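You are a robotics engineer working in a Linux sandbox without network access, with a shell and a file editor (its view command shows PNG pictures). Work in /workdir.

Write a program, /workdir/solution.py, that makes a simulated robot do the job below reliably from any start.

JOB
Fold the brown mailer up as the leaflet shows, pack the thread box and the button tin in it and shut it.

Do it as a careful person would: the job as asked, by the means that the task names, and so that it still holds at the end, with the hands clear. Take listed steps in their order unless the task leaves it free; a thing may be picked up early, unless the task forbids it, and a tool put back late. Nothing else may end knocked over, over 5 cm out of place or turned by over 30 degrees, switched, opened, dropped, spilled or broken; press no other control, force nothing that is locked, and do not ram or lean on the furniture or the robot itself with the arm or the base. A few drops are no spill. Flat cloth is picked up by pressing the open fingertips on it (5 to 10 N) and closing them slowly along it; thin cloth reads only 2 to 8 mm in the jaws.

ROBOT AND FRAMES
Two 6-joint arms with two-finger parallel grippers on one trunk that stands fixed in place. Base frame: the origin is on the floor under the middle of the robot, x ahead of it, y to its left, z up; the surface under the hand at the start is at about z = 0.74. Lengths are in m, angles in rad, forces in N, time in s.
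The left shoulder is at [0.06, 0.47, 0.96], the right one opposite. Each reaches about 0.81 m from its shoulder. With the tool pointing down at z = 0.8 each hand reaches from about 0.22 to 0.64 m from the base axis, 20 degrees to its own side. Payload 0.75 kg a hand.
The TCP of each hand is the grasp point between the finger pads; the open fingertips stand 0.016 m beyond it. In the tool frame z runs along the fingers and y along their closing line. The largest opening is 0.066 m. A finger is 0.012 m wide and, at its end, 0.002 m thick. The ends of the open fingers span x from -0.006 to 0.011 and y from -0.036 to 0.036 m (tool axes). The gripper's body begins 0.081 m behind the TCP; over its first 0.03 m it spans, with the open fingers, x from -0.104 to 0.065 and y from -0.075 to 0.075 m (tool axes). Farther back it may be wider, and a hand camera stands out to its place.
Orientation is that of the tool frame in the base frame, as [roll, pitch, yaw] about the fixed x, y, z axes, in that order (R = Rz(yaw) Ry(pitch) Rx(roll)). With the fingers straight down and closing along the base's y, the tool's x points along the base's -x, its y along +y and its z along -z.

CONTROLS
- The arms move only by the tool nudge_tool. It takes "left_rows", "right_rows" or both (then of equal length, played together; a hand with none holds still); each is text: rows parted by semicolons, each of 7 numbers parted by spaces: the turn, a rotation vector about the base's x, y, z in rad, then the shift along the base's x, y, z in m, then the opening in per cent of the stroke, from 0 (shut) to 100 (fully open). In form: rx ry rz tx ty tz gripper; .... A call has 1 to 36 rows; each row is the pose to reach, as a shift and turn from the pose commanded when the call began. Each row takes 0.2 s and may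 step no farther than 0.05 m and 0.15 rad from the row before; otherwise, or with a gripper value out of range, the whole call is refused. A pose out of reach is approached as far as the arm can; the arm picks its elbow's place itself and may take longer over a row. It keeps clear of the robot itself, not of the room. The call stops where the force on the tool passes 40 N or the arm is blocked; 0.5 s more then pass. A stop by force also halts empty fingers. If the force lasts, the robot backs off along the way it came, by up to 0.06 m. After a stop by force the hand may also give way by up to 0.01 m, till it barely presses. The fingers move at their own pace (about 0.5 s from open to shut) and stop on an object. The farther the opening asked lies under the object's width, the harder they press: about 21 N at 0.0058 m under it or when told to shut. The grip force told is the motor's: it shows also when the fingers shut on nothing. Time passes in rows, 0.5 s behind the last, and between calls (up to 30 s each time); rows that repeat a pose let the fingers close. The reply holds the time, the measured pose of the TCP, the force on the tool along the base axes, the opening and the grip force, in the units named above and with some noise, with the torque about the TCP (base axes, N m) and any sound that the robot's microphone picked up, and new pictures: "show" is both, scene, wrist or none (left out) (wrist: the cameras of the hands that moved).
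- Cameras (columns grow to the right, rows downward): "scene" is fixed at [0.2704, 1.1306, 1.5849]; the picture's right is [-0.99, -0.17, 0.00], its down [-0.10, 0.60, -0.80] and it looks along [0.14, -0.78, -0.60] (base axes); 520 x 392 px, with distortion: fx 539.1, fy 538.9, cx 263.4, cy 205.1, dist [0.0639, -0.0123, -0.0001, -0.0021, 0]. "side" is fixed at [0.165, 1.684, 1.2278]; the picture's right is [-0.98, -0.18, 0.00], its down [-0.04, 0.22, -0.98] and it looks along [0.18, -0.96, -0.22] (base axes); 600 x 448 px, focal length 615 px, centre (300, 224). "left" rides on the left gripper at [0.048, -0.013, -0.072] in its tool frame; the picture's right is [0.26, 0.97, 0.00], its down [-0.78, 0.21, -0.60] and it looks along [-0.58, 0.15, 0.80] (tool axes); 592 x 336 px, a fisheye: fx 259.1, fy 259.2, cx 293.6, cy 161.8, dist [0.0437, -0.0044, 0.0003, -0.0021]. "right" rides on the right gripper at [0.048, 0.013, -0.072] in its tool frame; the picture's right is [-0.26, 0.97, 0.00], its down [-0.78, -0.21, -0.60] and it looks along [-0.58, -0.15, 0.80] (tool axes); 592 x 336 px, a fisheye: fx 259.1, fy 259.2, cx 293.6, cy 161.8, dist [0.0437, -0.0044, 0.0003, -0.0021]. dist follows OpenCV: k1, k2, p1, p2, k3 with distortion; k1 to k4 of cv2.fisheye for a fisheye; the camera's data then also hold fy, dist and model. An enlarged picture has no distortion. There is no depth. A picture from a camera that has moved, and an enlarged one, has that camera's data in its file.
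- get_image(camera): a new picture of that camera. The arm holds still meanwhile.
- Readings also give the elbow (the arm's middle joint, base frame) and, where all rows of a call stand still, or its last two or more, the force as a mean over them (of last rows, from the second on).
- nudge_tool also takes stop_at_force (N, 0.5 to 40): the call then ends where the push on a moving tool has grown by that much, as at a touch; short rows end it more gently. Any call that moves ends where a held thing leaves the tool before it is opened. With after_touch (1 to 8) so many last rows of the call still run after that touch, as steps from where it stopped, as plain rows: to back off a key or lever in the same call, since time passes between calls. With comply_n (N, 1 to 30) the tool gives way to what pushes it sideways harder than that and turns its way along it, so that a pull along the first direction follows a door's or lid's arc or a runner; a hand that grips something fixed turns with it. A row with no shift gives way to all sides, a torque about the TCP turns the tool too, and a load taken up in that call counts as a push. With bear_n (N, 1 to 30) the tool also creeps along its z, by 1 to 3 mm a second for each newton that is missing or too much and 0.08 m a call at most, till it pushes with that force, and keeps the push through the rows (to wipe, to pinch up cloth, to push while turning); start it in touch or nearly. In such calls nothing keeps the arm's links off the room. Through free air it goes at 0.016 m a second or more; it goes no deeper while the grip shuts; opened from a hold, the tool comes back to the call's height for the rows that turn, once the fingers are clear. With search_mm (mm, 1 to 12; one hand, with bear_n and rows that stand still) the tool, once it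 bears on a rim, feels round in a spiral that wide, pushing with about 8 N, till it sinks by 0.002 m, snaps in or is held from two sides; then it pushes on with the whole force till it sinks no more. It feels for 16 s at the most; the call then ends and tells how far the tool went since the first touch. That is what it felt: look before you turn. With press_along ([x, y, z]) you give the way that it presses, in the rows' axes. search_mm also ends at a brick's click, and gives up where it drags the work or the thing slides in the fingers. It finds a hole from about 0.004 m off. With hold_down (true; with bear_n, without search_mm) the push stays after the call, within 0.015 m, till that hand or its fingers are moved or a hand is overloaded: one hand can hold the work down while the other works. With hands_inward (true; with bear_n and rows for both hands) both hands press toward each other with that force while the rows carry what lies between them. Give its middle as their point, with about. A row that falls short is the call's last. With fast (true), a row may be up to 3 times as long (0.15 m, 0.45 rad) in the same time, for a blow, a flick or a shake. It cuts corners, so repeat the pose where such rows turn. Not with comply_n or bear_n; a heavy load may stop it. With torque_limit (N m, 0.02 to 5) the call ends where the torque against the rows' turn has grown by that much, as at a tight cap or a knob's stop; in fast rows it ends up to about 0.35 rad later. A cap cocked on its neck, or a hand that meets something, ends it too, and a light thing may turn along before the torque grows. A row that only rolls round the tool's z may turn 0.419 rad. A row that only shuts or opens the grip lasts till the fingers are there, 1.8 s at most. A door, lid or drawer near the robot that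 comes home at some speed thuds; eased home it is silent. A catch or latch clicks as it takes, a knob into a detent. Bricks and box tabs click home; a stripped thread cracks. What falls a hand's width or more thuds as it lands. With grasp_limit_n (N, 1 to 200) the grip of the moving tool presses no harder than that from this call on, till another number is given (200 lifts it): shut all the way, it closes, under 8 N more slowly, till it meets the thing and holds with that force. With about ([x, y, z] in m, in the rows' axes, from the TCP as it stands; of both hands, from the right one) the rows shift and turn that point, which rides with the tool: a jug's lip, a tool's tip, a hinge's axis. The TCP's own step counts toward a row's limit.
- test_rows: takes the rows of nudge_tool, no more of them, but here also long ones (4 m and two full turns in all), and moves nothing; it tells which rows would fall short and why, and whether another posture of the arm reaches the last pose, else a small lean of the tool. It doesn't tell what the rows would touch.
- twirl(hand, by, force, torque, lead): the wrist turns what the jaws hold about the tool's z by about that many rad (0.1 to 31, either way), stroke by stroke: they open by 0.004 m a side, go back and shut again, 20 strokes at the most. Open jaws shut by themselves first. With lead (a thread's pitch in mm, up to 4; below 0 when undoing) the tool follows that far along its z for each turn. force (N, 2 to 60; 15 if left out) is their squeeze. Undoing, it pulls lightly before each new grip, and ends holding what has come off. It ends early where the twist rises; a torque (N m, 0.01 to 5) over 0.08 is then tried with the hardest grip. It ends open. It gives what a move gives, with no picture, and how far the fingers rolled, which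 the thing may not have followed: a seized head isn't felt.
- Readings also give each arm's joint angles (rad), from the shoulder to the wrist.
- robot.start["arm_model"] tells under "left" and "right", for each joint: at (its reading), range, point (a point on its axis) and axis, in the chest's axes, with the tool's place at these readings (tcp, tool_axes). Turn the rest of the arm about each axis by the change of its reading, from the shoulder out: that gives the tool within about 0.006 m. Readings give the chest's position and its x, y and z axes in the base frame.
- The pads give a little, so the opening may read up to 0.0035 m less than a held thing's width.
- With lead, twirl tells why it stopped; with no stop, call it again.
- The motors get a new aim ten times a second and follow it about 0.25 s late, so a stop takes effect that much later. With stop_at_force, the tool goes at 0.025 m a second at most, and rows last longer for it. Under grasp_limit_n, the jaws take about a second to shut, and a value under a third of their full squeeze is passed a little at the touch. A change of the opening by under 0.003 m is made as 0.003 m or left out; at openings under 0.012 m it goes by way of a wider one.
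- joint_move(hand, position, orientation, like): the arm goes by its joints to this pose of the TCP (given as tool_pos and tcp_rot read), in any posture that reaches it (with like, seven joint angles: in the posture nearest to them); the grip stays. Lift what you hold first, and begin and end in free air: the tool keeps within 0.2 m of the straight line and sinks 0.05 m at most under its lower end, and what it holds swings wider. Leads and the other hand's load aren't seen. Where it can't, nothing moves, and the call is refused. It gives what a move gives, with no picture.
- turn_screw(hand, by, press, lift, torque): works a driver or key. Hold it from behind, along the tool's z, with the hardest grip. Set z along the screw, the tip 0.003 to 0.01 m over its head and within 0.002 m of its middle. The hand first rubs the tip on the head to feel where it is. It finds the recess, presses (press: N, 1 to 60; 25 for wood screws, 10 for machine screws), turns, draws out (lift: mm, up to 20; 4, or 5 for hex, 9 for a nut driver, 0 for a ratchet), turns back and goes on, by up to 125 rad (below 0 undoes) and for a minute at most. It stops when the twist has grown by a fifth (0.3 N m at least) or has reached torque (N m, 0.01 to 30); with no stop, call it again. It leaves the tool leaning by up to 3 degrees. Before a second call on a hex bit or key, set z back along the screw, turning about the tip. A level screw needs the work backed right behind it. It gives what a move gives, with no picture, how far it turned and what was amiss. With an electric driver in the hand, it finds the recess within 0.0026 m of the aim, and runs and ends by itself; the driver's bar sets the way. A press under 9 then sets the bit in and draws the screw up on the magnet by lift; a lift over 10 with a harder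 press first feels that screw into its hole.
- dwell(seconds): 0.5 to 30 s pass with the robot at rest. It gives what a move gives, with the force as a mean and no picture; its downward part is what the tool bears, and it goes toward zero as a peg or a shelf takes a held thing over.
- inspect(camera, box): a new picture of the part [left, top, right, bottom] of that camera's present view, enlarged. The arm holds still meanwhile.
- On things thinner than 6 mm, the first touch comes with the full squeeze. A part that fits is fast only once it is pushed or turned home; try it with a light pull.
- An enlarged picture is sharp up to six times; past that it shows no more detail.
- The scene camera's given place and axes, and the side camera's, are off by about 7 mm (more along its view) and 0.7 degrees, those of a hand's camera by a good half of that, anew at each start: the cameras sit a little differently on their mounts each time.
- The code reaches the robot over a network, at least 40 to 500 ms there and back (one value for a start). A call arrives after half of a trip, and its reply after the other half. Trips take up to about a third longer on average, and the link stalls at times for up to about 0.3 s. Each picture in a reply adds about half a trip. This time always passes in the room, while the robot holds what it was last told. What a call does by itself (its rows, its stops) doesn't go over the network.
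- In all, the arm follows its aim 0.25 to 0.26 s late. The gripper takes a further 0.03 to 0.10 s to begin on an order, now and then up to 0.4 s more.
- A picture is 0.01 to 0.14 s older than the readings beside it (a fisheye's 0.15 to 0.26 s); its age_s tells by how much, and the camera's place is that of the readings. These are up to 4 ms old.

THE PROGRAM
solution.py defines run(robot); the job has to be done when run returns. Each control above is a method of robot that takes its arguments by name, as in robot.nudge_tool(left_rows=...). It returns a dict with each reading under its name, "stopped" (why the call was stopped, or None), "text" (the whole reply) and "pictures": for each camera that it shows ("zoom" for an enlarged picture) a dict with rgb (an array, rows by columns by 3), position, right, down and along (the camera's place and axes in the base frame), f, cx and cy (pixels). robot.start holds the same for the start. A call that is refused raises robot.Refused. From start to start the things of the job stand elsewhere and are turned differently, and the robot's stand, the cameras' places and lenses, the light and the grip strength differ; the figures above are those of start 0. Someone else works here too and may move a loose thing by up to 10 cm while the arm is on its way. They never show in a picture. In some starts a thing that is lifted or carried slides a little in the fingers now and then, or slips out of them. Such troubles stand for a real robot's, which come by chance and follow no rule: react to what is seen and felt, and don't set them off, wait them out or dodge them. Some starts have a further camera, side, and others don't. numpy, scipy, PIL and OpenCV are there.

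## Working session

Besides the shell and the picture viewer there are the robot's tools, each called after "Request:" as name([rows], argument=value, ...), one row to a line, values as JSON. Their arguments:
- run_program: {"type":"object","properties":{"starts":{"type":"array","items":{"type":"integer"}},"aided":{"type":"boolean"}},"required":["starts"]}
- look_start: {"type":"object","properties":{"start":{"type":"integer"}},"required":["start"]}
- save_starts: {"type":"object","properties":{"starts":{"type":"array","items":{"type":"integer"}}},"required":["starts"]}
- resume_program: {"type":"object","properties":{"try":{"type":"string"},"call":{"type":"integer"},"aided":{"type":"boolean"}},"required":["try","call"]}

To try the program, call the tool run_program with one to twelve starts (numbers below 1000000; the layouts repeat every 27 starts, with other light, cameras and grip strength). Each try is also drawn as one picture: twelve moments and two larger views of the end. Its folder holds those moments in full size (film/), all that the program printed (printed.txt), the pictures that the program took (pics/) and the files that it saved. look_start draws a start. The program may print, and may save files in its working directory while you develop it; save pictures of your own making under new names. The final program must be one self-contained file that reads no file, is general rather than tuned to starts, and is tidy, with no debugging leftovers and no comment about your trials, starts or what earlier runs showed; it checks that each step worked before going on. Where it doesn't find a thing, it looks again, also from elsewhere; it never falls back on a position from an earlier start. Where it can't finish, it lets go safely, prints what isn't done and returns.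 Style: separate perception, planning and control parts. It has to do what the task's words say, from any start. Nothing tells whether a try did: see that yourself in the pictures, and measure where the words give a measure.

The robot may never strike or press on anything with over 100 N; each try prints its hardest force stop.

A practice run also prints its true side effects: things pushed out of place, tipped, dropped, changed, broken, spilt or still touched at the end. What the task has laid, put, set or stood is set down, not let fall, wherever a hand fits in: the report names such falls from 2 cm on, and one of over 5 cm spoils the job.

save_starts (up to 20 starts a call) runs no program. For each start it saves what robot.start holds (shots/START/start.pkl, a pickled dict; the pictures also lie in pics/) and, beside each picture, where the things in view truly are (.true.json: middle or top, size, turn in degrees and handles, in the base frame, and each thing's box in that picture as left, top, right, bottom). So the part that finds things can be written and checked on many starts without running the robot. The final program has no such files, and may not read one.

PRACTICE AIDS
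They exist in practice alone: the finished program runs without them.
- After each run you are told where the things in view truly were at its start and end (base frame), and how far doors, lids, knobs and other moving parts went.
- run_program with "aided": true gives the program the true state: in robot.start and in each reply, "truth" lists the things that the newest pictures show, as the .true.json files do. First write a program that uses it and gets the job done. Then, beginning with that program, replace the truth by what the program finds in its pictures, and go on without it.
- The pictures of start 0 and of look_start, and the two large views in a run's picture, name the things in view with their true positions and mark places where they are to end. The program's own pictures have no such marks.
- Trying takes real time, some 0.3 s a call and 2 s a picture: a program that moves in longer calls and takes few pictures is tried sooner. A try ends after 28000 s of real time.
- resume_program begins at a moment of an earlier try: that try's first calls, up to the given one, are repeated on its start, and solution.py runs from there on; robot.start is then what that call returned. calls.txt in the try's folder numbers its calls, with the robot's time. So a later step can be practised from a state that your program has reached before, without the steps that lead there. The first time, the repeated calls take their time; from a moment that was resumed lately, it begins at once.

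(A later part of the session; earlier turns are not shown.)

Request:
run_program(starts=[912,913,914,915,916,917,918,919,922,925,928,932])

```text
start 912: the program ran to its end; ended at 1031 s after 493 calls; force stops 0; side effects: none; picture: runs/111_start912/film.png
truly, at the start (base frame, m): brown mailer middle [0.354, 0.165, 0.741], turned -96.0 degrees; thread box middle [0.458, -0.237, 0.753], turned -174.0 degrees; brown mailer inside top [0.358, 0.164, 0.743], turned -96.0 degrees; button tin middle [0.443, -0.153, 0.752], turned -160.0 degrees; brown mailer front wall middle [0.274, 0.173, 0.741], turned to 0.0 degrees (shut 90.0, open 0.0); brown mailer right front ear middle [0.264, 0.066, 0.741], turned to -0.0 degrees (shut 90.0, open 0.0); brown mailer right outer wall middle [0.342, 0.047, 0.741], turned to -0.0 degrees (shut 90.0, open 0.0); brown mailer back wall middle [0.435, 0.157, 0.741], turned to -0.0 degrees (shut 90.0, open 0.0); brown mailer right inner wall middle [0.336, -0.017, 0.741], turned to -0.0 degrees (shut 90.0, open 0.0); brown mailer left front ear middle [0.286, 0.28, 0.741], turned to -0.0 degrees (shut 90.0, open 0.0); brown mailer left outer wall middle [0.366, 0.282, 0.741], turned to -0.0 degrees (shut 90.0, open 0.0); brown mailer right wall top middle [0.339, 0.015, 0.741], turned to -0.0 degrees (shut 90.0, open 0.0); brown mailer right back ear middle [0.423, 0.05, 0.741], turned to 0.0 degrees (shut 90.0, open 0.0); brown mailer left back ear middle [0.444, 0.264, 0.741], turned to 0.0 degrees (shut 90.0, open 0.0); brown mailer left wall top middle [0.369, 0.315, 0.741], turned to -0.0 degrees (shut 90.0, open 0.0); brown mailer lid middle [0.514, 0.149, 0.741], turned to -0.0 degrees (shut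 90.0, open 0.0)
truly, at the end (base frame, m): brown mailer middle [0.346, 0.077, 0.741], turned -87.0 degrees; thread box middle [0.349, 0.123, 0.752], turned 171.0 degrees; brown mailer inside top [0.35, 0.078, 0.743], turned -87.0 degrees; button tin middle [0.349, 0.056, 0.751], turned -160.0 degrees; brown mailer left wall top middle [0.342, 0.163, 0.801], turned to 89.1 degrees (shut 90.0, open 0.0); brown mailer left outer wall middle [0.341, 0.166, 0.771], turned to 89.5 degrees (shut 90.0, open 0.0); brown mailer left lid wing middle [0.343, 0.155, 0.777], turned to 89.0 degrees (shut 90.0, open 0.0); brown mailer left inner wall middle [0.342, 0.159, 0.772], turned to 90.2 degrees (shut 90.0, open 0.0); brown mailer left back ear middle [0.37, 0.164, 0.769], turned to 89.5 degrees (shut 90.0, open 0.0); brown mailer left front ear middle [0.312, 0.161, 0.77], turned to 89.4 degrees (shut 90.0, open 0.0); goods tray middle [0.451, -0.197, 0.746], turned -170.0 degrees; brown mailer lid middle [0.346, 0.077, 0.798], turned to 91.4 degrees (shut 90.0, open 0.0); brown mailer back wall middle [0.397, 0.08, 0.771], turned to 91.3 degrees (shut 90.0, open 0.0); brown mailer front wall middle [0.294, 0.075, 0.771], turned to 89.1 degrees (shut 90.0, open 0.0); brown mailer tuck flap middle [0.297, 0.075, 0.77], turned to 88.2 degrees (shut 90.0, open 0.0); brown mailer right wall top middle [0.35, -0.008, 0.801], turned to 89.9 degrees (shut 90.0, open 0.0)
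truly, parts that move: brown mailer front wall turns from 90 (shut) to 0 (open) degrees: 0 at the start, 0 to 145.3 on the way, 89.1 at the end; brown mailer right front ear turns from 90 (shut) to 0 (open) degrees: -0 at the start, -19.9 to 148.3 on the way, 89.4 at the end; brown mailer right outer wall turns from 90 (shut) to 0 (open) degrees: -0 at the start, -0 to 90.4 on the way, 89.5 at the end; brown mailer back wall turns from 90 (shut) to 0 (open) degrees: -0 at the start, -0 to 149.7 on the way, 91.3 at the end; brown mailer right inner wall turns from 90 (shut) to 0 (open) degrees: -0 at the start, -0 to 113.3 on the way, 89.4 at the end; brown mailer left front ear turns from 90 (shut) to 0 (open) degrees: -0 at the start, -19.9 to 165.1 on the way, 89.4 at the end; brown mailer left outer wall turns from 90 (shut) to 0 (open) degrees: -0 at the start, -0 to 90.5 on the way, 89.5 at the end; brown mailer right wall top turns from 90 (shut) to 0 (open) degrees: -0 at the start, -0 to 97.7 on the way, 89.9 at the end
The mailer is folded, packed and shut.

start 913: the program ran to its end; ended at 1092 s after 550 calls; force stops 1, the hardest at 40 N; side effects: none; picture: runs/111_start913/film.png
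truly, at the start (base frame, m): brown mailer middle [0.286, 0.148, 0.741], turned -94.0 degrees; thread box middle [0.415, -0.281, 0.753], turned 105.0 degrees; brown mailer inside top [0.29, 0.148, 0.743], turned -94.0 degrees; button tin middle [0.495, -0.253, 0.752], turned 119.0 degrees; brown mailer right inner wall middle [0.275, -0.035, 0.741], turned to -0.0 degrees (shut 90.0, open 0.0); brown mailer back wall middle [0.367, 0.143, 0.741], turned to -0.0 degrees (shut 90.0, open 0.0); brown mailer right wall top middle [0.277, -0.003, 0.741], turned to -0.0 degrees (shut 90.0, open 0.0); brown mailer left back ear middle [0.372, 0.25, 0.741], turned to 0.0 degrees (shut 90.0, open 0.0); brown mailer right outer wall middle [0.279, 0.03, 0.741], turned to -0.0 degrees (shut 90.0, open 0.0); brown mailer front wall middle [0.205, 0.153, 0.741], turned to -0.0 degrees (shut 90.0, open 0.0); brown mailer left outer wall middle [0.293, 0.266, 0.741], turned to -0.0 degrees (shut 90.0, open 0.0); brown mailer right back ear middle [0.359, 0.036, 0.741], turned to 0.0 degrees (shut 90.0, open 0.0); goods tray middle [0.453, -0.268, 0.746], turned 109.0 degrees; brown mailer lid middle [0.446, 0.138, 0.741], turned to -0.0 degrees (shut 90.0, open 0.0); brown mailer left wall top middle [0.295, 0.298, 0.741], turned to -0.0 degrees (shut 90.0, open 0.0); brown mailer left front ear middle [0.213, 0.26, 0.741], turned to -0.0 degrees (shut 90.0, open 0.0)
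truly, at the end (base frame, m): brown mailer middle [0.341, 0.079, 0.741], turned -88.0 degrees; thread box middle [0.345, 0.126, 0.752], turned 173.0 degrees; brown mailer inside top [0.345, 0.079, 0.743], turned -88.0 degrees; button tin middle [0.347, 0.056, 0.751], turned 122.0 degrees; brown mailer left wall top middle [0.337, 0.164, 0.8], turned to 93.5 degrees (shut 90.0, open 0.0); brown mailer left outer wall middle [0.337, 0.167, 0.771], turned to 89.5 degrees (shut 90.0, open 0.0); brown mailer left lid wing middle [0.339, 0.156, 0.777], turned to 89.0 degrees (shut 90.0, open 0.0); brown mailer left back ear middle [0.366, 0.165, 0.769], turned to 89.5 degrees (shut 90.0, open 0.0); brown mailer left inner wall middle [0.337, 0.16, 0.771], turned to 85.7 degrees (shut 90.0, open 0.0); brown mailer left front ear middle [0.308, 0.162, 0.77], turned to 89.4 degrees (shut 90.0, open 0.0); goods tray middle [0.453, -0.268, 0.746], turned 109.0 degrees; brown mailer lid middle [0.341, 0.079, 0.798], turned to 91.4 degrees (shut 90.0, open 0.0); brown mailer back wall middle [0.391, 0.081, 0.771], turned to 91.3 degrees (shut 90.0, open 0.0); brown mailer tuck flap middle [0.292, 0.077, 0.77], turned to 88.2 degrees (shut 90.0, open 0.0); brown mailer front wall middle [0.289, 0.076, 0.771], turned to 89.1 degrees (shut 90.0, open 0.0); brown mailer right wall top middle [0.344, -0.007, 0.8], turned to 90.8 degrees (shut 90.0, open 0.0)
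truly, parts that move: brown mailer right inner wall turns from 90 (shut) to 0 (open) degrees: -0 at the start, -0 to 111.2 on the way, 88.5 at the end; brown mailer back wall turns from 90 (shut) to 0 (open) degrees: -0 at the start, -0 to 149.5 on the way, 91.3 at the end; brown mailer right wall top turns from 90 (shut) to 0 (open) degrees: -0 at the start, -0 to 97.8 on the way, 90.8 at the end; brown mailer left back ear turns from 90 (shut) to 0 (open) degrees: 0 at the start, -32.8 to 157 on the way, 89.5 at the end; brown mailer right outer wall turns from 90 (shut) to 0 (open) degrees: -0 at the start, -0 to 90.4 on the way, 89.5 at the end; brown mailer front wall turns from 90 (shut) to 0 (open) degrees: -0 at the start, -0 to 147.7 on the way, 89.1 at the end; brown mailer left outer wall turns from 90 (shut) to 0 (open) degrees: -0 at the start, -0 to 90.5 on the way, 89.5 at the end; brown mailer right back ear turns from 90 (shut) to 0 (open) degrees: 0 at the start, -32.8 to 154.5 on the way, 89.5 at the end
The mailer is folded, packed and shut.

start 914: the program ran to its end; ended at 1000 s after 521 calls; force stops 0; side effects: none; picture: runs/111_start914/film.png
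truly, at the start (base frame, m): brown mailer middle [0.25, 0.172, 0.741], turned -102.0 degrees; thread box middle [0.335, -0.087, 0.753], turned 9.0 degrees; brown mailer inside top [0.254, 0.171, 0.743], turned -102.0 degrees; button tin middle [0.354, -0.17, 0.752], turned 23.0 degrees; goods tray middle [0.344, -0.126, 0.746], turned 13.0 degrees; brown mailer right lid wing middle [0.387, 0.042, 0.741], turned to 0.0 degrees (shut 90.0, open 0.0); brown mailer right back ear middle [0.306, 0.05, 0.741], turned to 0.0 degrees (shut 90.0, open 0.0); brown mailer right inner wall middle [0.212, -0.007, 0.741], turned to -0.0 degrees (shut 90.0, open 0.0); brown mailer right wall top middle [0.219, 0.024, 0.741], turned to -0.0 degrees (shut 90.0, open 0.0); brown mailer right outer wall middle [0.226, 0.056, 0.741], turned to -0.0 degrees (shut 90.0, open 0.0); brown mailer left back ear middle [0.35, 0.26, 0.741], turned to 0.0 degrees (shut 90.0, open 0.0); brown mailer left outer wall middle [0.275, 0.287, 0.741], turned to -0.0 degrees (shut 90.0, open 0.0); brown mailer back wall middle [0.33, 0.155, 0.741], turned to -0.0 degrees (shut 90.0, open 0.0); brown mailer lid middle [0.407, 0.138, 0.741], turned to -0.0 degrees (shut 90.0, open 0.0); brown mailer left wall top middle [0.282, 0.319, 0.741], turned to -0.0 degrees (shut 90.0, open 0.0); brown mailer left lid wing middle [0.428, 0.235, 0.741], turned to 0.0 degrees (shut 90.0, open 0.0)
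truly, at the end (base frame, m): brown mailer middle [0.345, 0.093, 0.741], turned -88.0 degrees; thread box middle [0.348, 0.139, 0.752], turned -9.0 degrees; brown mailer inside top [0.349, 0.093, 0.743], turned -88.0 degrees; button tin middle [0.346, 0.069, 0.751], turned 21.0 degrees; brown mailer left wall top middle [0.343, 0.178, 0.8], turned to 94.1 degrees (shut 90.0, open 0.0); brown mailer left outer wall middle [0.342, 0.182, 0.771], turned to 89.6 degrees (shut 90.0, open 0.0); brown mailer left lid wing middle [0.344, 0.171, 0.777], turned to 89.0 degrees (shut 90.0, open 0.0); brown mailer left inner wall middle [0.343, 0.175, 0.771], turned to 85.2 degrees (shut 90.0, open 0.0); brown mailer left back ear middle [0.371, 0.179, 0.769], turned to 89.5 degrees (shut 90.0, open 0.0); brown mailer left front ear middle [0.313, 0.177, 0.77], turned to 89.4 degrees (shut 90.0, open 0.0); brown mailer lid middle [0.346, 0.093, 0.798], turned to 91.4 degrees (shut 90.0, open 0.0); goods tray middle [0.345, -0.122, 0.746], turned 12.0 degrees; yellow t-shirt middle [0.583, -0.401, 0.772], its own corners (two of the hem, then the upper outer ends) [[0.504, -0.405, 0.741], [0.576, -0.397, 0.741], [0.632, -0.499, 0.741], [0.528, -0.324, 0.741]], the middle of its top edge [0.667, -0.423, 0.745], 21% lying open; brown mailer back wall middle [0.396, 0.095, 0.771], turned to 91.3 degrees (shut 90.0, open 0.0); brown mailer front wall middle [0.293, 0.092, 0.771], turned to 89.1 degrees (shut 90.0, open 0.0); brown mailer tuck flap middle [0.296, 0.092, 0.77], turned to 88.2 degrees (shut 90.0, open 0.0)
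truly, parts that move: brown mailer right lid wing turns from 90 (shut) to 0 (open) degrees: 0 at the start, -10.9 to 153 on the way, 90.6 at the end; brown mailer right back ear turns from 90 (shut) to 0 (open) degrees: 0 at the start, -45.3 to 155.5 on the way, 89.5 at the end; brown mailer right inner wall turns from 90 (shut) to 0 (open) degrees: -0 at the start, -0 to 110.6 on the way, 85.6 at the end; brown mailer right wall top turns from 90 (shut) to 0 (open) degrees: -0 at the start, -0 to 98.7 on the way, 93.7 at the end; brown mailer right outer wall turns from 90 (shut) to 0 (open) degrees: -0 at the start, -0 to 90.4 on the way, 89.5 at the end; brown mailer left back ear turns from 90 (shut) to 0 (open) degrees: 0 at the start, -45.3 to 158.3 on the way, 89.5 at the end; brown mailer left outer wall turns from 90 (shut) to 0 (open) degrees: -0 at the start, -0 to 90.5 on the way, 89.6 at the end; brown mailer back wall turns from 90 (shut) to 0 (open) degrees: -0 at the start, -0 to 152.7 on the way, 91.3 at the end
The mailer is folded, packed and shut.

start 915: the program ran to its end; ended at 954 s after 519 calls; force stops 0; side effects: none; picture: runs/111_start915/film.png
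truly, at the start (base frame, m): brown mailer middle [0.353, 0.152, 0.741], turned -70.0 degrees; thread box middle [0.495, -0.186, 0.753], turned -163.0 degrees; brown mailer inside top [0.357, 0.153, 0.743], turned -70.0 degrees; button tin middle [0.464, -0.107, 0.752], turned -149.0 degrees; goods tray middle [0.481, -0.149, 0.746], turned -159.0 degrees; brown mailer right inner wall middle [0.414, -0.021, 0.741], turned to -0.0 degrees (shut 90.0, open 0.0); brown mailer right wall top middle [0.403, 0.009, 0.741], turned to -0.0 degrees (shut 90.0, open 0.0); brown mailer front wall middle [0.277, 0.125, 0.741], turned to 0.0 degrees (shut 90.0, open 0.0); brown mailer right outer wall middle [0.392, 0.04, 0.741], turned to -0.0 degrees (shut 90.0, open 0.0); brown mailer right front ear middle [0.314, 0.024, 0.741], turned to -0.0 degrees (shut 90.0, open 0.0); brown mailer back wall middle [0.429, 0.179, 0.741], turned to -0.0 degrees (shut 90.0, open 0.0); brown mailer left outer wall middle [0.314, 0.263, 0.741], turned to -0.0 degrees (shut 90.0, open 0.0); brown mailer left front ear middle [0.242, 0.226, 0.741], turned to -0.0 degrees (shut 90.0, open 0.0); brown mailer left wall top middle [0.303, 0.294, 0.741], turned to -0.0 degrees (shut 90.0, open 0.0); brown mailer left back ear middle [0.392, 0.28, 0.741], turned to 0.0 degrees (shut 90.0, open 0.0); brown mailer right back ear middle [0.464, 0.077, 0.741], turned to 0.0 degrees (shut 90.0, open 0.0)
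truly, at the end (base frame, m): brown mailer middle [0.354, 0.101, 0.741], turned -91.0 degrees; thread box middle [0.362, 0.147, 0.752], turned 169.0 degrees; brown mailer inside top [0.358, 0.101, 0.743], turned -91.0 degrees; button tin middle [0.355, 0.079, 0.751], turned -143.0 degrees; brown mailer left wall top middle [0.356, 0.186, 0.8], turned to 92.7 degrees (shut 90.0, open 0.0); brown mailer left outer wall middle [0.356, 0.189, 0.771], turned to 89.5 degrees (shut 90.0, open 0.0); brown mailer left lid wing middle [0.357, 0.178, 0.777], turned to 89.0 degrees (shut 90.0, open 0.0); brown mailer left inner wall middle [0.356, 0.182, 0.772], turned to 86.6 degrees (shut 90.0, open 0.0); brown mailer left front ear middle [0.327, 0.186, 0.77], turned to 89.4 degrees (shut 90.0, open 0.0); brown mailer left back ear middle [0.384, 0.185, 0.769], turned to 89.5 degrees (shut 90.0, open 0.0); brown mailer lid middle [0.355, 0.101, 0.798], turned to 91.4 degrees (shut 90.0, open 0.0); brown mailer front wall middle [0.302, 0.102, 0.771], turned to 89.1 degrees (shut 90.0, open 0.0); brown mailer tuck flap middle [0.305, 0.102, 0.77], turned to 88.2 degrees (shut 90.0, open 0.0); brown mailer back wall middle [0.405, 0.1, 0.771], turned to 91.3 degrees (shut 90.0, open 0.0); goods tray middle [0.481, -0.148, 0.746], turned -159.0 degrees; brown mailer right wall top middle [0.352, 0.016, 0.801], turned to 86.1 degrees (shut 90.0, open 0.0)
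truly, parts that move: brown mailer right inner wall turns from 90 (shut) to 0 (open) degrees: -0 at the start, -0 to 111.5 on the way, 93.2 at the end; brown mailer right wall top turns from 90 (shut) to 0 (open) degrees: -0 at the start, -0 to 98.1 on the way, 86.1 at the end; brown mailer front wall turns from 90 (shut) to 0 (open) degrees: 0 at the start, 0 to 143.9 on the way, 89.1 at the end; brown mailer right outer wall turns from 90 (shut) to 0 (open) degrees: -0 at the start, -0 to 90.4 on the way, 89.5 at the end; brown mailer right front ear turns from 90 (shut) to 0 (open) degrees: -0 at the start, -15.8 to 138.5 on the way, 89.4 at the end; brown mailer back wall turns from 90 (shut) to 0 (open) degrees: -0 at the start, -0 to 149 on the way, 91.3 at the end; brown mailer left outer wall turns from 90 (shut) to 0 (open) degrees: -0 at the start, -0 to 90.4 on the way, 89.5 at the end; brown mailer left front ear turns from 90 (shut) to 0 (open) degrees: -0 at the start, -15.8 to 159.6 on the way, 89.4 at the end
The mailer is folded, packed and shut.

start 916: the program ran to its end; ended at 927 s after 488 calls; force stops 0; side effects: none; picture: runs/111_start916/film.png
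truly, at the start (base frame, m): brown mailer middle [0.31, 0.174, 0.741], turned -84.0 degrees; thread box middle [0.39, -0.185, 0.753], turned -107.0 degrees; brown mailer inside top [0.314, 0.175, 0.743], turned -84.0 degrees; button tin middle [0.307, -0.165, 0.752], turned -93.0 degrees; brown mailer back wall middle [0.391, 0.183, 0.741], turned to -0.0 degrees (shut 90.0, open 0.0); goods tray middle [0.351, -0.176, 0.746], turned -103.0 degrees; brown mailer lid middle [0.47, 0.191, 0.741], turned to -0.0 degrees (shut 90.0, open 0.0); brown mailer right back ear middle [0.4, 0.076, 0.741], turned to 0.0 degrees (shut 90.0, open 0.0); brown mailer left back ear middle [0.378, 0.289, 0.741], turned to 0.0 degrees (shut 90.0, open 0.0); brown mailer right inner wall middle [0.329, -0.008, 0.741], turned to -0.0 degrees (shut 90.0, open 0.0); brown mailer right lid wing middle [0.48, 0.093, 0.741], turned to 0.0 degrees (shut 90.0, open 0.0); brown mailer left lid wing middle [0.46, 0.289, 0.741], turned to 0.0 degrees (shut 90.0, open 0.0); brown mailer right outer wall middle [0.322, 0.057, 0.741], turned to -0.0 degrees (shut 90.0, open 0.0); brown mailer left outer wall middle [0.298, 0.292, 0.741], turned to -0.0 degrees (shut 90.0, open 0.0); brown mailer right wall top middle [0.326, 0.024, 0.741], turned to -0.0 degrees (shut 90.0, open 0.0); brown mailer front wall middle [0.23, 0.166, 0.741], turned to 0.0 degrees (shut 90.0, open 0.0)
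truly, at the end (base frame, m): brown mailer middle [0.352, 0.091, 0.741], turned -89.0 degrees; thread box middle [0.356, 0.136, 0.752], turned 169.0 degrees; brown mailer inside top [0.356, 0.091, 0.743], turned -89.0 degrees; button tin middle [0.359, 0.068, 0.751], turned 180.0 degrees; brown mailer left wall top middle [0.35, 0.176, 0.8], turned to 93.8 degrees (shut 90.0, open 0.0); brown mailer left outer wall middle [0.35, 0.179, 0.771], turned to 89.5 degrees (shut 90.0, open 0.0); brown mailer left lid wing middle [0.352, 0.168, 0.777], turned to 89.0 degrees (shut 90.0, open 0.0); brown mailer left inner wall middle [0.35, 0.172, 0.771], turned to 85.5 degrees (shut 90.0, open 0.0); brown mailer left back ear middle [0.379, 0.176, 0.769], turned to 89.5 degrees (shut 90.0, open 0.0); brown mailer left front ear middle [0.321, 0.175, 0.77], turned to 89.4 degrees (shut 90.0, open 0.0); goods tray middle [0.351, -0.176, 0.746], turned -103.0 degrees; brown mailer lid middle [0.352, 0.091, 0.798], turned to 91.4 degrees (shut 90.0, open 0.0); brown mailer back wall middle [0.403, 0.092, 0.771], turned to 91.3 degrees (shut 90.0, open 0.0); brown mailer front wall middle [0.3, 0.089, 0.771], turned to 89.1 degrees (shut 90.0, open 0.0); brown mailer tuck flap middle [0.303, 0.09, 0.77], turned to 88.2 degrees (shut 90.0, open 0.0); yellow t-shirt middle [0.633, -0.401, 0.772], its own corners (two of the hem, then the upper outer ends) [[0.554, -0.405, 0.741], [0.626, -0.397, 0.741], [0.682, -0.499, 0.741], [0.578, -0.324, 0.741]], the middle of its top edge [0.717, -0.423, 0.745], 21% lying open
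truly, parts that move: brown mailer back wall turns from 90 (shut) to 0 (open) degrees: -0 at the start, -0 to 151 on the way, 91.3 at the end; brown mailer lid turns from 90 (shut) to 0 (open) degrees: -0 at the start, -2.6 to 91.4 on the way, 91.4 at the end; brown mailer right back ear turns from 90 (shut) to 0 (open) degrees: 0 at the start, -38.7 to 155.8 on the way, 89.5 at the end; brown mailer left back ear turns from 90 (shut) to 0 (open) degrees: 0 at the start, -38.7 to 153.7 on the way, 89.5 at the end; brown mailer right inner wall turns from 90 (shut) to 0 (open) degrees: -0 at the start, -0 to 112 on the way, 91.2 at the end; brown mailer right lid wing turns from 90 (shut) to 0 (open) degrees: 0 at the start, -7.1 to 148.1 on the way, 89 at the end; brown mailer left lid wing turns from 90 (shut) to 0 (open) degrees: 0 at the start, 0 to 146.4 on the way, 89 at the end; brown mailer right outer wall turns from 90 (shut) to 0 (open) degrees: -0 at the start, -0 to 90.4 on the way, 89.5 at the end
The mailer is folded, packed and shut.

start 917: the program ran to its end; ended at 990 s after 485 calls; force stops 0; side effects: none; picture: runs/111_start917/film.png
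truly, at the start (base frame, m): brown mailer middle [0.393, 0.046, 0.741], turned -72.0 degrees; thread box middle [0.39, -0.247, 0.753], turned 54.0 degrees; brown mailer inside top [0.397, 0.048, 0.743], turned -72.0 degrees; button tin middle [0.462, -0.292, 0.752], turned 68.0 degrees; goods tray middle [0.424, -0.268, 0.746], turned 58.0 degrees; brown mailer front wall middle [0.317, 0.021, 0.741], turned to 0.0 degrees (shut 90.0, open 0.0); brown mailer left front ear middle [0.285, 0.124, 0.741], turned to -0.0 degrees (shut 90.0, open 0.0); brown mailer right inner wall middle [0.45, -0.127, 0.741], turned to -0.0 degrees (shut 90.0, open 0.0); brown mailer right front ear middle [0.351, -0.08, 0.741], turned to -0.0 degrees (shut 90.0, open 0.0); brown mailer right wall top middle [0.44, -0.097, 0.741], turned to -0.0 degrees (shut 90.0, open 0.0); brown mailer left outer wall middle [0.357, 0.159, 0.741], turned to -0.0 degrees (shut 90.0, open 0.0); brown mailer right outer wall middle [0.43, -0.066, 0.741], turned to -0.0 degrees (shut 90.0, open 0.0); brown mailer left wall top middle [0.347, 0.19, 0.741], turned to -0.0 degrees (shut 90.0, open 0.0); brown mailer back wall middle [0.471, 0.071, 0.741], turned to -0.0 degrees (shut 90.0, open 0.0); brown mailer left inner wall middle [0.337, 0.22, 0.741], turned to -0.0 degrees (shut 90.0, open 0.0); brown mailer left back ear middle [0.436, 0.173, 0.741], turned to 0.0 degrees (shut 90.0, open 0.0)
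truly, at the end (base frame, m): brown mailer middle [0.36, 0.079, 0.741], turned -89.0 degrees; thread box middle [0.365, 0.124, 0.752], turned -11.0 degrees; brown mailer inside top [0.364, 0.079, 0.743], turned -89.0 degrees; button tin middle [0.366, 0.057, 0.751], turned 68.0 degrees; brown mailer left wall top middle [0.359, 0.164, 0.801], turned to 85.2 degrees (shut 90.0, open 0.0); goods tray middle [0.424, -0.268, 0.746], turned 58.0 degrees; brown mailer left outer wall middle [0.359, 0.168, 0.771], turned to 89.5 degrees (shut 90.0, open 0.0); brown mailer left lid wing middle [0.36, 0.156, 0.777], turned to 89.0 degrees (shut 90.0, open 0.0); brown mailer left front ear middle [0.329, 0.164, 0.77], turned to 89.4 degrees (shut 90.0, open 0.0); brown mailer left inner wall middle [0.359, 0.161, 0.772], turned to 94.1 degrees (shut 90.0, open 0.0); brown mailer left back ear middle [0.387, 0.165, 0.769], turned to 89.5 degrees (shut 90.0, open 0.0); brown mailer lid middle [0.36, 0.079, 0.798], turned to 91.3 degrees (shut 90.0, open 0.0); brown mailer front wall middle [0.308, 0.078, 0.771], turned to 89.1 degrees (shut 90.0, open 0.0); brown mailer tuck flap middle [0.311, 0.078, 0.77], turned to 88.2 degrees (shut 90.0, open 0.0); brown mailer back wall middle [0.411, 0.08, 0.771], turned to 91.3 degrees (shut 90.0, open 0.0); brown mailer right wall top middle [0.361, -0.006, 0.801], turned to 84.0 degrees (shut 90.0, open 0.0)
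truly, parts that move: brown mailer front wall turns from 90 (shut) to 0 (open) degrees: 0 at the start, 0 to 142.4 on the way, 89.1 at the end; brown mailer left front ear turns from 90 (shut) to 0 (open) degrees: -0 at the start, -12.4 to 153.8 on the way, 89.4 at the end; brown mailer right inner wall turns from 90 (shut) to 0 (open) degrees: -0 at the start, -0 to 112.7 on the way, 95.3 at the end; brown mailer right front ear turns from 90 (shut) to 0 (open) degrees: -0 at the start, -12.4 to 146.2 on the way, 89.4 at the end; brown mailer right wall top turns from 90 (shut) to 0 (open) degrees: -0 at the start, -0 to 97.9 on the way, 84 at the end; brown mailer left outer wall turns from 90 (shut) to 0 (open) degrees: -0 at the start, -0 to 90.4 on the way, 89.5 at the end; brown mailer right outer wall turns from 90 (shut) to 0 (open) degrees: -0 at the start, -0 to 90.4 on the way, 89.6 at the end; brown mailer left wall top turns from 90 (shut) to 0 (open) degrees: -0 at the start, -0 to 99 on the way, 85.2 at the end
The mailer is folded, packed and shut.

start 918: the program ran to its end; ended at 917 s after 485 calls; force stops 0; side effects: none; picture: runs/111_start918/film.png
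truly, at the start (base frame, m): brown mailer middle [0.354, 0.161, 0.741], turned -71.0 degrees; thread box middle [0.363, -0.202, 0.753], turned 123.0 degrees; brown mailer inside top [0.357, 0.163, 0.743], turned -71.0 degrees; button tin middle [0.431, -0.151, 0.752], turned 137.0 degrees; brown mailer front wall middle [0.277, 0.135, 0.741], turned to 0.0 degrees (shut 90.0, open 0.0); brown mailer left front ear middle [0.244, 0.237, 0.741], turned to -0.0 degrees (shut 90.0, open 0.0); brown mailer back wall middle [0.43, 0.187, 0.741], turned to -0.0 degrees (shut 90.0, open 0.0); brown mailer left outer wall middle [0.316, 0.273, 0.741], turned to -0.0 degrees (shut 90.0, open 0.0); brown mailer right front ear middle [0.313, 0.034, 0.741], turned to -0.0 degrees (shut 90.0, open 0.0); brown mailer right outer wall middle [0.391, 0.049, 0.741], turned to -0.0 degrees (shut 90.0, open 0.0); brown mailer left wall top middle [0.305, 0.304, 0.741], turned to -0.0 degrees (shut 90.0, open 0.0); brown mailer left back ear middle [0.394, 0.289, 0.741], turned to 0.0 degrees (shut 90.0, open 0.0); brown mailer right back ear middle [0.463, 0.085, 0.741], turned to 0.0 degrees (shut 90.0, open 0.0); brown mailer right wall top middle [0.402, 0.018, 0.741], turned to -0.0 degrees (shut 90.0, open 0.0); brown mailer left inner wall middle [0.295, 0.334, 0.741], turned to -0.0 degrees (shut 90.0, open 0.0); brown mailer right inner wall middle [0.412, -0.012, 0.741], turned to -0.0 degrees (shut 90.0, open 0.0)
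truly, at the end (base frame, m): brown mailer middle [0.347, 0.078, 0.741], turned -86.0 degrees; thread box middle [0.349, 0.126, 0.752], turned 177.0 degrees; brown mailer inside top [0.351, 0.078, 0.743], turned -86.0 degrees; button tin middle [0.35, 0.052, 0.751], turned 144.0 degrees; brown mailer left wall top middle [0.341, 0.162, 0.801], turned to 84.3 degrees (shut 90.0, open 0.0); brown mailer left outer wall middle [0.34, 0.166, 0.771], turned to 89.6 degrees (shut 90.0, open 0.0); brown mailer left lid wing middle [0.342, 0.155, 0.777], turned to 89.0 degrees (shut 90.0, open 0.0); brown mailer left inner wall middle [0.341, 0.159, 0.773], turned to 95.0 degrees (shut 90.0, open 0.0); brown mailer left back ear middle [0.369, 0.164, 0.769], turned to 89.5 degrees (shut 90.0, open 0.0); brown mailer left front ear middle [0.311, 0.16, 0.77], turned to 89.4 degrees (shut 90.0, open 0.0); goods tray middle [0.395, -0.178, 0.746], turned 127.0 degrees; brown mailer lid middle [0.347, 0.078, 0.798], turned to 91.4 degrees (shut 90.0, open 0.0); brown mailer back wall middle [0.398, 0.081, 0.771], turned to 91.3 degrees (shut 90.0, open 0.0); brown mailer tuck flap middle [0.298, 0.074, 0.77], turned to 88.2 degrees (shut 90.0, open 0.0); brown mailer front wall middle [0.295, 0.074, 0.771], turned to 89.1 degrees (shut 90.0, open 0.0); brown mailer right wall top middle [0.353, -0.007, 0.801], turned to 89.2 degrees (shut 90.0, open 0.0)
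truly, parts that move: brown mailer front wall turns from 90 (shut) to 0 (open) degrees: 0 at the start, 0 to 147.5 on the way, 89.1 at the end; brown mailer left front ear turns from 90 (shut) to 0 (open) degrees: -0 at the start, -31.3 to 172 on the way, 89.4 at the end; brown mailer back wall turns from 90 (shut) to 0 (open) degrees: -0 at the start, -0 to 149.7 on the way, 91.3 at the end; brown mailer left outer wall turns from 90 (shut) to 0 (open) degrees: -0 at the start, -0 to 90.5 on the way, 89.6 at the end; brown mailer right front ear turns from 90 (shut) to 0 (open) degrees: -0 at the start, -25.9 to 143.2 on the way, 89.4 at the end; brown mailer right outer wall turns from 90 (shut) to 0 (open) degrees: -0 at the start, -0 to 90.4 on the way, 89.5 at the end; brown mailer left wall top turns from 90 (shut) to 0 (open) degrees: -0 at the start, -0 to 98.4 on the way, 84.3 at the end; brown mailer left back ear turns from 90 (shut) to 0 (open) degrees: 0 at the start, -33.5 to 159.9 on the way, 89.5 at the end
The mailer is folded, packed and shut.

start 919: the program ran to its end; ended at 1072 s after 480 calls; force stops 0; side effects: none; picture: runs/111_start919/film.png
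truly, at the start (base frame, m): brown mailer middle [0.313, 0.189, 0.741], turned -86.0 degrees; thread box middle [0.367, -0.094, 0.753], turned -76.0 degrees; brown mailer inside top [0.317, 0.19, 0.743], turned -86.0 degrees; button tin middle [0.286, -0.119, 0.752], turned -62.0 degrees; brown mailer left back ear middle [0.384, 0.302, 0.741], turned to 0.0 degrees (shut 90.0, open 0.0); brown mailer left outer wall middle [0.304, 0.307, 0.741], turned to -0.0 degrees (shut 90.0, open 0.0); brown mailer left wall top middle [0.302, 0.34, 0.741], turned to -0.0 degrees (shut 90.0, open 0.0); brown mailer left inner wall middle [0.299, 0.371, 0.741], turned to -0.0 degrees (shut 90.0, open 0.0); brown mailer back wall middle [0.394, 0.195, 0.741], turned to -0.0 degrees (shut 90.0, open 0.0); brown mailer left lid wing middle [0.466, 0.3, 0.741], turned to 0.0 degrees (shut 90.0, open 0.0); brown mailer left front ear middle [0.226, 0.29, 0.741], turned to -0.0 degrees (shut 90.0, open 0.0); brown mailer lid middle [0.473, 0.202, 0.741], turned to -0.0 degrees (shut 90.0, open 0.0); brown mailer front wall middle [0.233, 0.183, 0.741], turned to 0.0 degrees (shut 90.0, open 0.0); brown mailer right inner wall middle [0.327, 0.007, 0.741], turned to -0.0 degrees (shut 90.0, open 0.0); goods tray middle [0.328, -0.106, 0.746], turned -72.0 degrees; brown mailer right wall top middle [0.325, 0.039, 0.741], turned to -0.0 degrees (shut 90.0, open 0.0)
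truly, at the end (base frame, m): brown mailer middle [0.341, 0.082, 0.741], turned -88.0 degrees; thread box middle [0.344, 0.13, 0.752], turned 173.0 degrees; brown mailer inside top [0.345, 0.082, 0.743], turned -88.0 degrees; button tin middle [0.341, 0.057, 0.751], turned -148.0 degrees; brown mailer left wall top middle [0.337, 0.167, 0.8], turned to 93.6 degrees (shut 90.0, open 0.0); brown mailer left outer wall middle [0.337, 0.17, 0.771], turned to 89.5 degrees (shut 90.0, open 0.0); brown mailer left lid wing middle [0.339, 0.159, 0.777], turned to 89.0 degrees (shut 90.0, open 0.0); brown mailer left back ear middle [0.366, 0.168, 0.769], turned to 89.5 degrees (shut 90.0, open 0.0); brown mailer left inner wall middle [0.338, 0.163, 0.771], turned to 85.7 degrees (shut 90.0, open 0.0); brown mailer left front ear middle [0.308, 0.166, 0.77], turned to 89.5 degrees (shut 90.0, open 0.0); brown mailer lid middle [0.341, 0.082, 0.798], turned to 91.4 degrees (shut 90.0, open 0.0); brown mailer back wall middle [0.391, 0.084, 0.771], turned to 91.3 degrees (shut 90.0, open 0.0); goods tray middle [0.325, -0.108, 0.746], turned -71.0 degrees; brown mailer front wall middle [0.289, 0.08, 0.771], turned to 89.1 degrees (shut 90.0, open 0.0); brown mailer tuck flap middle [0.292, 0.08, 0.77], turned to 88.2 degrees (shut 90.0, open 0.0); yellow t-shirt middle [0.633, -0.351, 0.772], its own corners (two of the hem, then the upper outer ends) [[0.554, -0.355, 0.741], [0.626, -0.347, 0.741], [0.682, -0.449, 0.741], [0.578, -0.274, 0.741]], the middle of its top edge [0.717, -0.373, 0.745], 21% lying open
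truly, parts that move: brown mailer left back ear turns from 90 (shut) to 0 (open) degrees: 0 at the start, -31.2 to 161.1 on the way, 89.5 at the end; brown mailer left outer wall turns from 90 (shut) to 0 (open) degrees: -0 at the start, -0 to 90.5 on the way, 89.5 at the end; brown mailer left wall top turns from 90 (shut) to 0 (open) degrees: -0 at the start, -0 to 98 on the way, 93.6 at the end; brown mailer left inner wall turns from 90 (shut) to 0 (open) degrees: -0 at the start, -0 to 111.6 on the way, 85.7 at the end; brown mailer back wall turns from 90 (shut) to 0 (open) degrees: -0 at the start, -0 to 149.2 on the way, 91.3 at the end; brown mailer left lid wing turns from 90 (shut) to 0 (open) degrees: 0 at the start, -0.1 to 146.8 on the way, 89 at the end; brown mailer left front ear turns from 90 (shut) to 0 (open) degrees: -0 at the start, -25.9 to 171.5 on the way, 89.5 at the end; brown mailer lid turns from 90 (shut) to 0 (open) degrees: -0 at the start, -2.5 to 91.4 on the way, 91.4 at the end
The mailer is folded, packed and shut.

start 922: the program ran to its end; ended at 1167 s after 591 calls; force stops 1, the hardest at 40 N; side effects: none; picture: runs/111_start922/film.png
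truly, at the start (base frame, m): brown mailer middle [0.24, 0.123, 0.741], turned -111.0 degrees; thread box middle [0.361, -0.181, 0.753], turned -95.0 degrees; brown mailer inside top [0.244, 0.122, 0.743], turned -111.0 degrees; button tin middle [0.276, -0.179, 0.752], turned -81.0 degrees; goods tray middle [0.321, -0.181, 0.746], turned -91.0 degrees; brown mailer left back ear middle [0.352, 0.196, 0.741], turned to 0.0 degrees (shut 90.0, open 0.0); brown mailer left lid wing middle [0.425, 0.159, 0.741], turned to 0.0 degrees (shut 90.0, open 0.0); brown mailer back wall middle [0.316, 0.095, 0.741], turned to -0.0 degrees (shut 90.0, open 0.0); brown mailer lid middle [0.39, 0.067, 0.741], turned to -0.0 degrees (shut 90.0, open 0.0); brown mailer left outer wall middle [0.281, 0.234, 0.741], turned to -0.0 degrees (shut 90.0, open 0.0); brown mailer left wall top middle [0.293, 0.264, 0.741], turned to -0.0 degrees (shut 90.0, open 0.0); brown mailer right lid wing middle [0.356, -0.025, 0.741], turned to 0.0 degrees (shut 90.0, open 0.0); brown mailer left inner wall middle [0.304, 0.294, 0.741], turned to -0.0 degrees (shut 90.0, open 0.0); brown mailer tuck flap middle [0.461, 0.04, 0.741], turned to -0.0 degrees (shut 90.0, open 0.0); brown mailer right back ear middle [0.277, -0.005, 0.741], turned to 0.0 degrees (shut 90.0, open 0.0); brown mailer left front ear middle [0.203, 0.252, 0.741], turned to -0.0 degrees (shut 90.0, open 0.0)
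truly, at the end (base frame, m): brown mailer middle [0.346, 0.097, 0.741], turned -91.0 degrees; thread box middle [0.348, 0.142, 0.752], turned 167.0 degrees; brown mailer inside top [0.35, 0.097, 0.743], turned -91.0 degrees; button tin middle [0.349, 0.073, 0.751], turned 160.0 degrees; brown mailer left wall top middle [0.347, 0.182, 0.801], turned to 82.7 degrees (shut 90.0, open 0.0); brown mailer left outer wall middle [0.347, 0.185, 0.771], turned to 89.6 degrees (shut 90.0, open 0.0); brown mailer left lid wing middle [0.348, 0.174, 0.777], turned to 89.0 degrees (shut 90.0, open 0.0); brown mailer left inner wall middle [0.347, 0.178, 0.773], turned to 96.6 degrees (shut 90.0, open 0.0); brown mailer left front ear middle [0.318, 0.183, 0.77], turned to 89.4 degrees (shut 90.0, open 0.0); brown mailer left back ear middle [0.375, 0.182, 0.769], turned to 89.5 degrees (shut 90.0, open 0.0); goods tray middle [0.321, -0.181, 0.746], turned -91.0 degrees; brown mailer lid middle [0.346, 0.097, 0.798], turned to 91.3 degrees (shut 90.0, open 0.0); brown mailer front wall middle [0.294, 0.098, 0.771], turned to 89.1 degrees (shut 90.0, open 0.0); brown mailer tuck flap middle [0.297, 0.098, 0.77], turned to 88.2 degrees (shut 90.0, open 0.0); brown mailer back wall middle [0.396, 0.096, 0.771], turned to 91.3 degrees (shut 90.0, open 0.0); yellow t-shirt middle [0.583, -0.451, 0.772], its own corners (two of the hem, then the upper outer ends) [[0.504, -0.455, 0.741], [0.576, -0.447, 0.741], [0.632, -0.549, 0.741], [0.528, -0.374, 0.741]], the middle of its top edge [0.667, -0.473, 0.745], 21% lying open
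truly, parts that move: brown mailer left back ear turns from 90 (shut) to 0 (open) degrees: 0 at the start, -47.9 to 156.7 on the way, 89.5 at the end; brown mailer left lid wing turns from 90 (shut) to 0 (open) degrees: 0 at the start, 0 to 149.7 on the way, 89 at the end; brown mailer back wall turns from 90 (shut) to 0 (open) degrees: -0 at the start, -0 to 153.4 on the way, 91.3 at the end; brown mailer lid turns from 90 (shut) to 0 (open) degrees: -0 at the start, -2.9 to 91.4 on the way, 91.3 at the end; brown mailer left outer wall turns from 90 (shut) to 0 (open) degrees: -0 at the start, -0 to 90.5 on the way, 89.6 at the end; brown mailer left wall top turns from 90 (shut) to 0 (open) degrees: -0 at the start, -0.1 to 98.2 on the way, 82.7 at the end; brown mailer right lid wing turns from 90 (shut) to 0 (open) degrees: 0 at the start, -5 to 149.7 on the way, 89 at the end; brown mailer left inner wall turns from 90 (shut) to 0 (open) degrees: -0 at the start, -0.2 to 111.4 on the way, 96.6 at the end
The mailer is folded, packed and shut.

start 925: the program ran to its end; ended at 1219 s after 524 calls; force stops 1, the hardest at 42 N; side effects: none; picture: runs/111_start925/film.png
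truly, at the start (base frame, m): brown mailer middle [0.328, 0.25, 0.741], turned -79.0 degrees; thread box middle [0.426, -0.107, 0.753], turned 51.0 degrees; brown mailer inside top [0.332, 0.251, 0.743], turned -79.0 degrees; button tin middle [0.496, -0.156, 0.752], turned 65.0 degrees; brown mailer left lid wing middle [0.467, 0.377, 0.741], turned to 0.0 degrees (shut 90.0, open 0.0); brown mailer left back ear middle [0.386, 0.371, 0.741], turned to 0.0 degrees (shut 90.0, open 0.0); brown mailer lid middle [0.486, 0.281, 0.741], turned to -0.0 degrees (shut 90.0, open 0.0); brown mailer back wall middle [0.408, 0.266, 0.741], turned to -0.0 degrees (shut 90.0, open 0.0); brown mailer left outer wall middle [0.306, 0.366, 0.741], turned to -0.0 degrees (shut 90.0, open 0.0); brown mailer left wall top middle [0.3, 0.399, 0.741], turned to -0.0 degrees (shut 90.0, open 0.0); brown mailer tuck flap middle [0.56, 0.295, 0.741], turned to -0.0 degrees (shut 90.0, open 0.0); brown mailer left inner wall middle [0.294, 0.43, 0.741], turned to -0.0 degrees (shut 90.0, open 0.0); brown mailer right lid wing middle [0.505, 0.184, 0.741], turned to 0.0 degrees (shut 90.0, open 0.0); brown mailer left front ear middle [0.23, 0.341, 0.741], turned to -0.0 degrees (shut 90.0, open 0.0); brown mailer right back ear middle [0.427, 0.16, 0.741], turned to 0.0 degrees (shut 90.0, open 0.0); brown mailer front wall middle [0.249, 0.235, 0.741], turned to 0.0 degrees (shut 90.0, open 0.0)
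truly, at the end (base frame, m): brown mailer middle [0.349, 0.094, 0.741], turned -90.0 degrees; thread box middle [0.354, 0.141, 0.752], turned 172.0 degrees; brown mailer inside top [0.353, 0.094, 0.743], turned -90.0 degrees; button tin middle [0.349, 0.068, 0.751], turned 62.0 degrees; brown mailer left wall top middle [0.348, 0.179, 0.8], turned to 93.8 degrees (shut 90.0, open 0.0); brown mailer left outer wall middle [0.348, 0.182, 0.771], turned to 89.5 degrees (shut 90.0, open 0.0); brown mailer left lid wing middle [0.349, 0.171, 0.777], turned to 89.0 degrees (shut 90.0, open 0.0); brown mailer left inner wall middle [0.348, 0.175, 0.771], turned to 85.5 degrees (shut 90.0, open 0.0); brown mailer left front ear middle [0.319, 0.179, 0.77], turned to 89.4 degrees (shut 90.0, open 0.0); brown mailer left back ear middle [0.376, 0.179, 0.769], turned to 89.5 degrees (shut 90.0, open 0.0); brown mailer lid middle [0.349, 0.094, 0.798], turned to 91.4 degrees (shut 90.0, open 0.0); brown mailer front wall middle [0.297, 0.093, 0.771], turned to 89.2 degrees (shut 90.0, open 0.0); brown mailer tuck flap middle [0.3, 0.093, 0.77], turned to 88.2 degrees (shut 90.0, open 0.0); brown mailer back wall middle [0.4, 0.094, 0.771], turned to 91.2 degrees (shut 90.0, open 0.0); goods tray middle [0.459, -0.13, 0.746], turned 55.0 degrees; yellow t-shirt middle [0.633, -0.351, 0.772], its own corners (two of the hem, then the upper outer ends) [[0.554, -0.355, 0.741], [0.626, -0.347, 0.741], [0.682, -0.449, 0.741], [0.578, -0.274, 0.741]], the middle of its top edge [0.717, -0.373, 0.745], 21% lying open
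truly, parts that move: brown mailer left lid wing turns from 90 (shut) to 0 (open) degrees: 0 at the start, 0 to 149.1 on the way, 89 at the end; brown mailer left back ear turns from 90 (shut) to 0 (open) degrees: 0 at the start, -33.4 to 157.7 on the way, 89.5 at the end; brown mailer lid turns from 90 (shut) to 0 (open) degrees: -0 at the start, -2.3 to 91.4 on the way, 91.4 at the end; brown mailer back wall turns from 90 (shut) to 0 (open) degrees: -0 at the start, -0 to 149.7 on the way, 91.2 at the end; brown mailer left outer wall turns from 90 (shut) to 0 (open) degrees: -0 at the start, -0 to 90.5 on the way, 89.5 at the end; brown mailer left wall top turns from 90 (shut) to 0 (open) degrees: -0 at the start, -0 to 98.3 on the way, 93.8 at the end; brown mailer tuck flap turns from 90 (shut) to 0 (open) degrees: -0 at the start, -0 to 125 on the way, 88.2 at the end; brown mailer left inner wall turns from 90 (shut) to 0 (open) degrees: -0 at the start, -0.1 to 112.6 on the way, 85.5 at the end
The mailer is folded, packed and shut.

start 928: the program ran to its end; ended at 960 s after 519 calls; force stops 1, the hardest at 48 N; side effects: none; picture: runs/111_start928/film.png
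truly, at the start (base frame, m): brown mailer middle [0.298, 0.212, 0.741], turned -72.0 degrees; thread box middle [0.484, -0.131, 0.753], turned -102.0 degrees; brown mailer inside top [0.301, 0.214, 0.743], turned -72.0 degrees; button tin middle [0.4, -0.12, 0.752], turned -88.0 degrees; brown mailer right inner wall middle [0.355, 0.039, 0.741], turned to -0.0 degrees (shut 90.0, open 0.0); brown mailer right wall top middle [0.345, 0.069, 0.741], turned to -0.0 degrees (shut 90.0, open 0.0); goods tray middle [0.445, -0.126, 0.746], turned -98.0 degrees; brown mailer right outer wall middle [0.335, 0.1, 0.741], turned to -0.0 degrees (shut 90.0, open 0.0); brown mailer right front ear middle [0.256, 0.085, 0.741], turned to -0.0 degrees (shut 90.0, open 0.0); brown mailer right back ear middle [0.407, 0.135, 0.741], turned to 0.0 degrees (shut 90.0, open 0.0); brown mailer back wall middle [0.375, 0.238, 0.741], turned to -0.0 degrees (shut 90.0, open 0.0); brown mailer lid middle [0.45, 0.263, 0.741], turned to -0.0 degrees (shut 90.0, open 0.0); brown mailer left back ear middle [0.339, 0.339, 0.741], turned to 0.0 degrees (shut 90.0, open 0.0); brown mailer left outer wall middle [0.261, 0.324, 0.741], turned to -0.0 degrees (shut 90.0, open 0.0); brown mailer front wall middle [0.221, 0.187, 0.741], turned to 0.0 degrees (shut 90.0, open 0.0); brown mailer right lid wing middle [0.481, 0.17, 0.741], turned to 0.0 degrees (shut 90.0, open 0.0)
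truly, at the end (base frame, m): brown mailer middle [0.344, 0.084, 0.741], turned -89.0 degrees; thread box middle [0.347, 0.126, 0.752], turned 163.0 degrees; brown mailer inside top [0.348, 0.084, 0.743], turned -89.0 degrees; button tin middle [0.349, 0.062, 0.751], turned -115.0 degrees; brown mailer left wall top middle [0.342, 0.169, 0.8], turned to 93.0 degrees (shut 90.0, open 0.0); brown mailer left outer wall middle [0.342, 0.172, 0.771], turned to 89.5 degrees (shut 90.0, open 0.0); brown mailer left lid wing middle [0.343, 0.161, 0.777], turned to 89.0 degrees (shut 90.0, open 0.0); brown mailer left inner wall middle [0.342, 0.165, 0.771], turned to 86.3 degrees (shut 90.0, open 0.0); brown mailer left back ear middle [0.37, 0.17, 0.769], turned to 89.5 degrees (shut 90.0, open 0.0); brown mailer left front ear middle [0.313, 0.168, 0.77], turned to 89.4 degrees (shut 90.0, open 0.0); brown mailer lid middle [0.344, 0.084, 0.798], turned to 91.4 degrees (shut 90.0, open 0.0); goods tray middle [0.444, -0.126, 0.746], turned -98.0 degrees; brown mailer back wall middle [0.395, 0.085, 0.771], turned to 91.3 degrees (shut 90.0, open 0.0); brown mailer front wall middle [0.292, 0.083, 0.771], turned to 89.1 degrees (shut 90.0, open 0.0); brown mailer tuck flap middle [0.295, 0.083, 0.77], turned to 88.2 degrees (shut 90.0, open 0.0); yellow t-shirt middle [0.633, -0.401, 0.772], its own corners (two of the hem, then the upper outer ends) [[0.554, -0.405, 0.741], [0.626, -0.397, 0.741], [0.682, -0.499, 0.741], [0.578, -0.324, 0.741]], the middle of its top edge [0.717, -0.423, 0.745], 21% lying open
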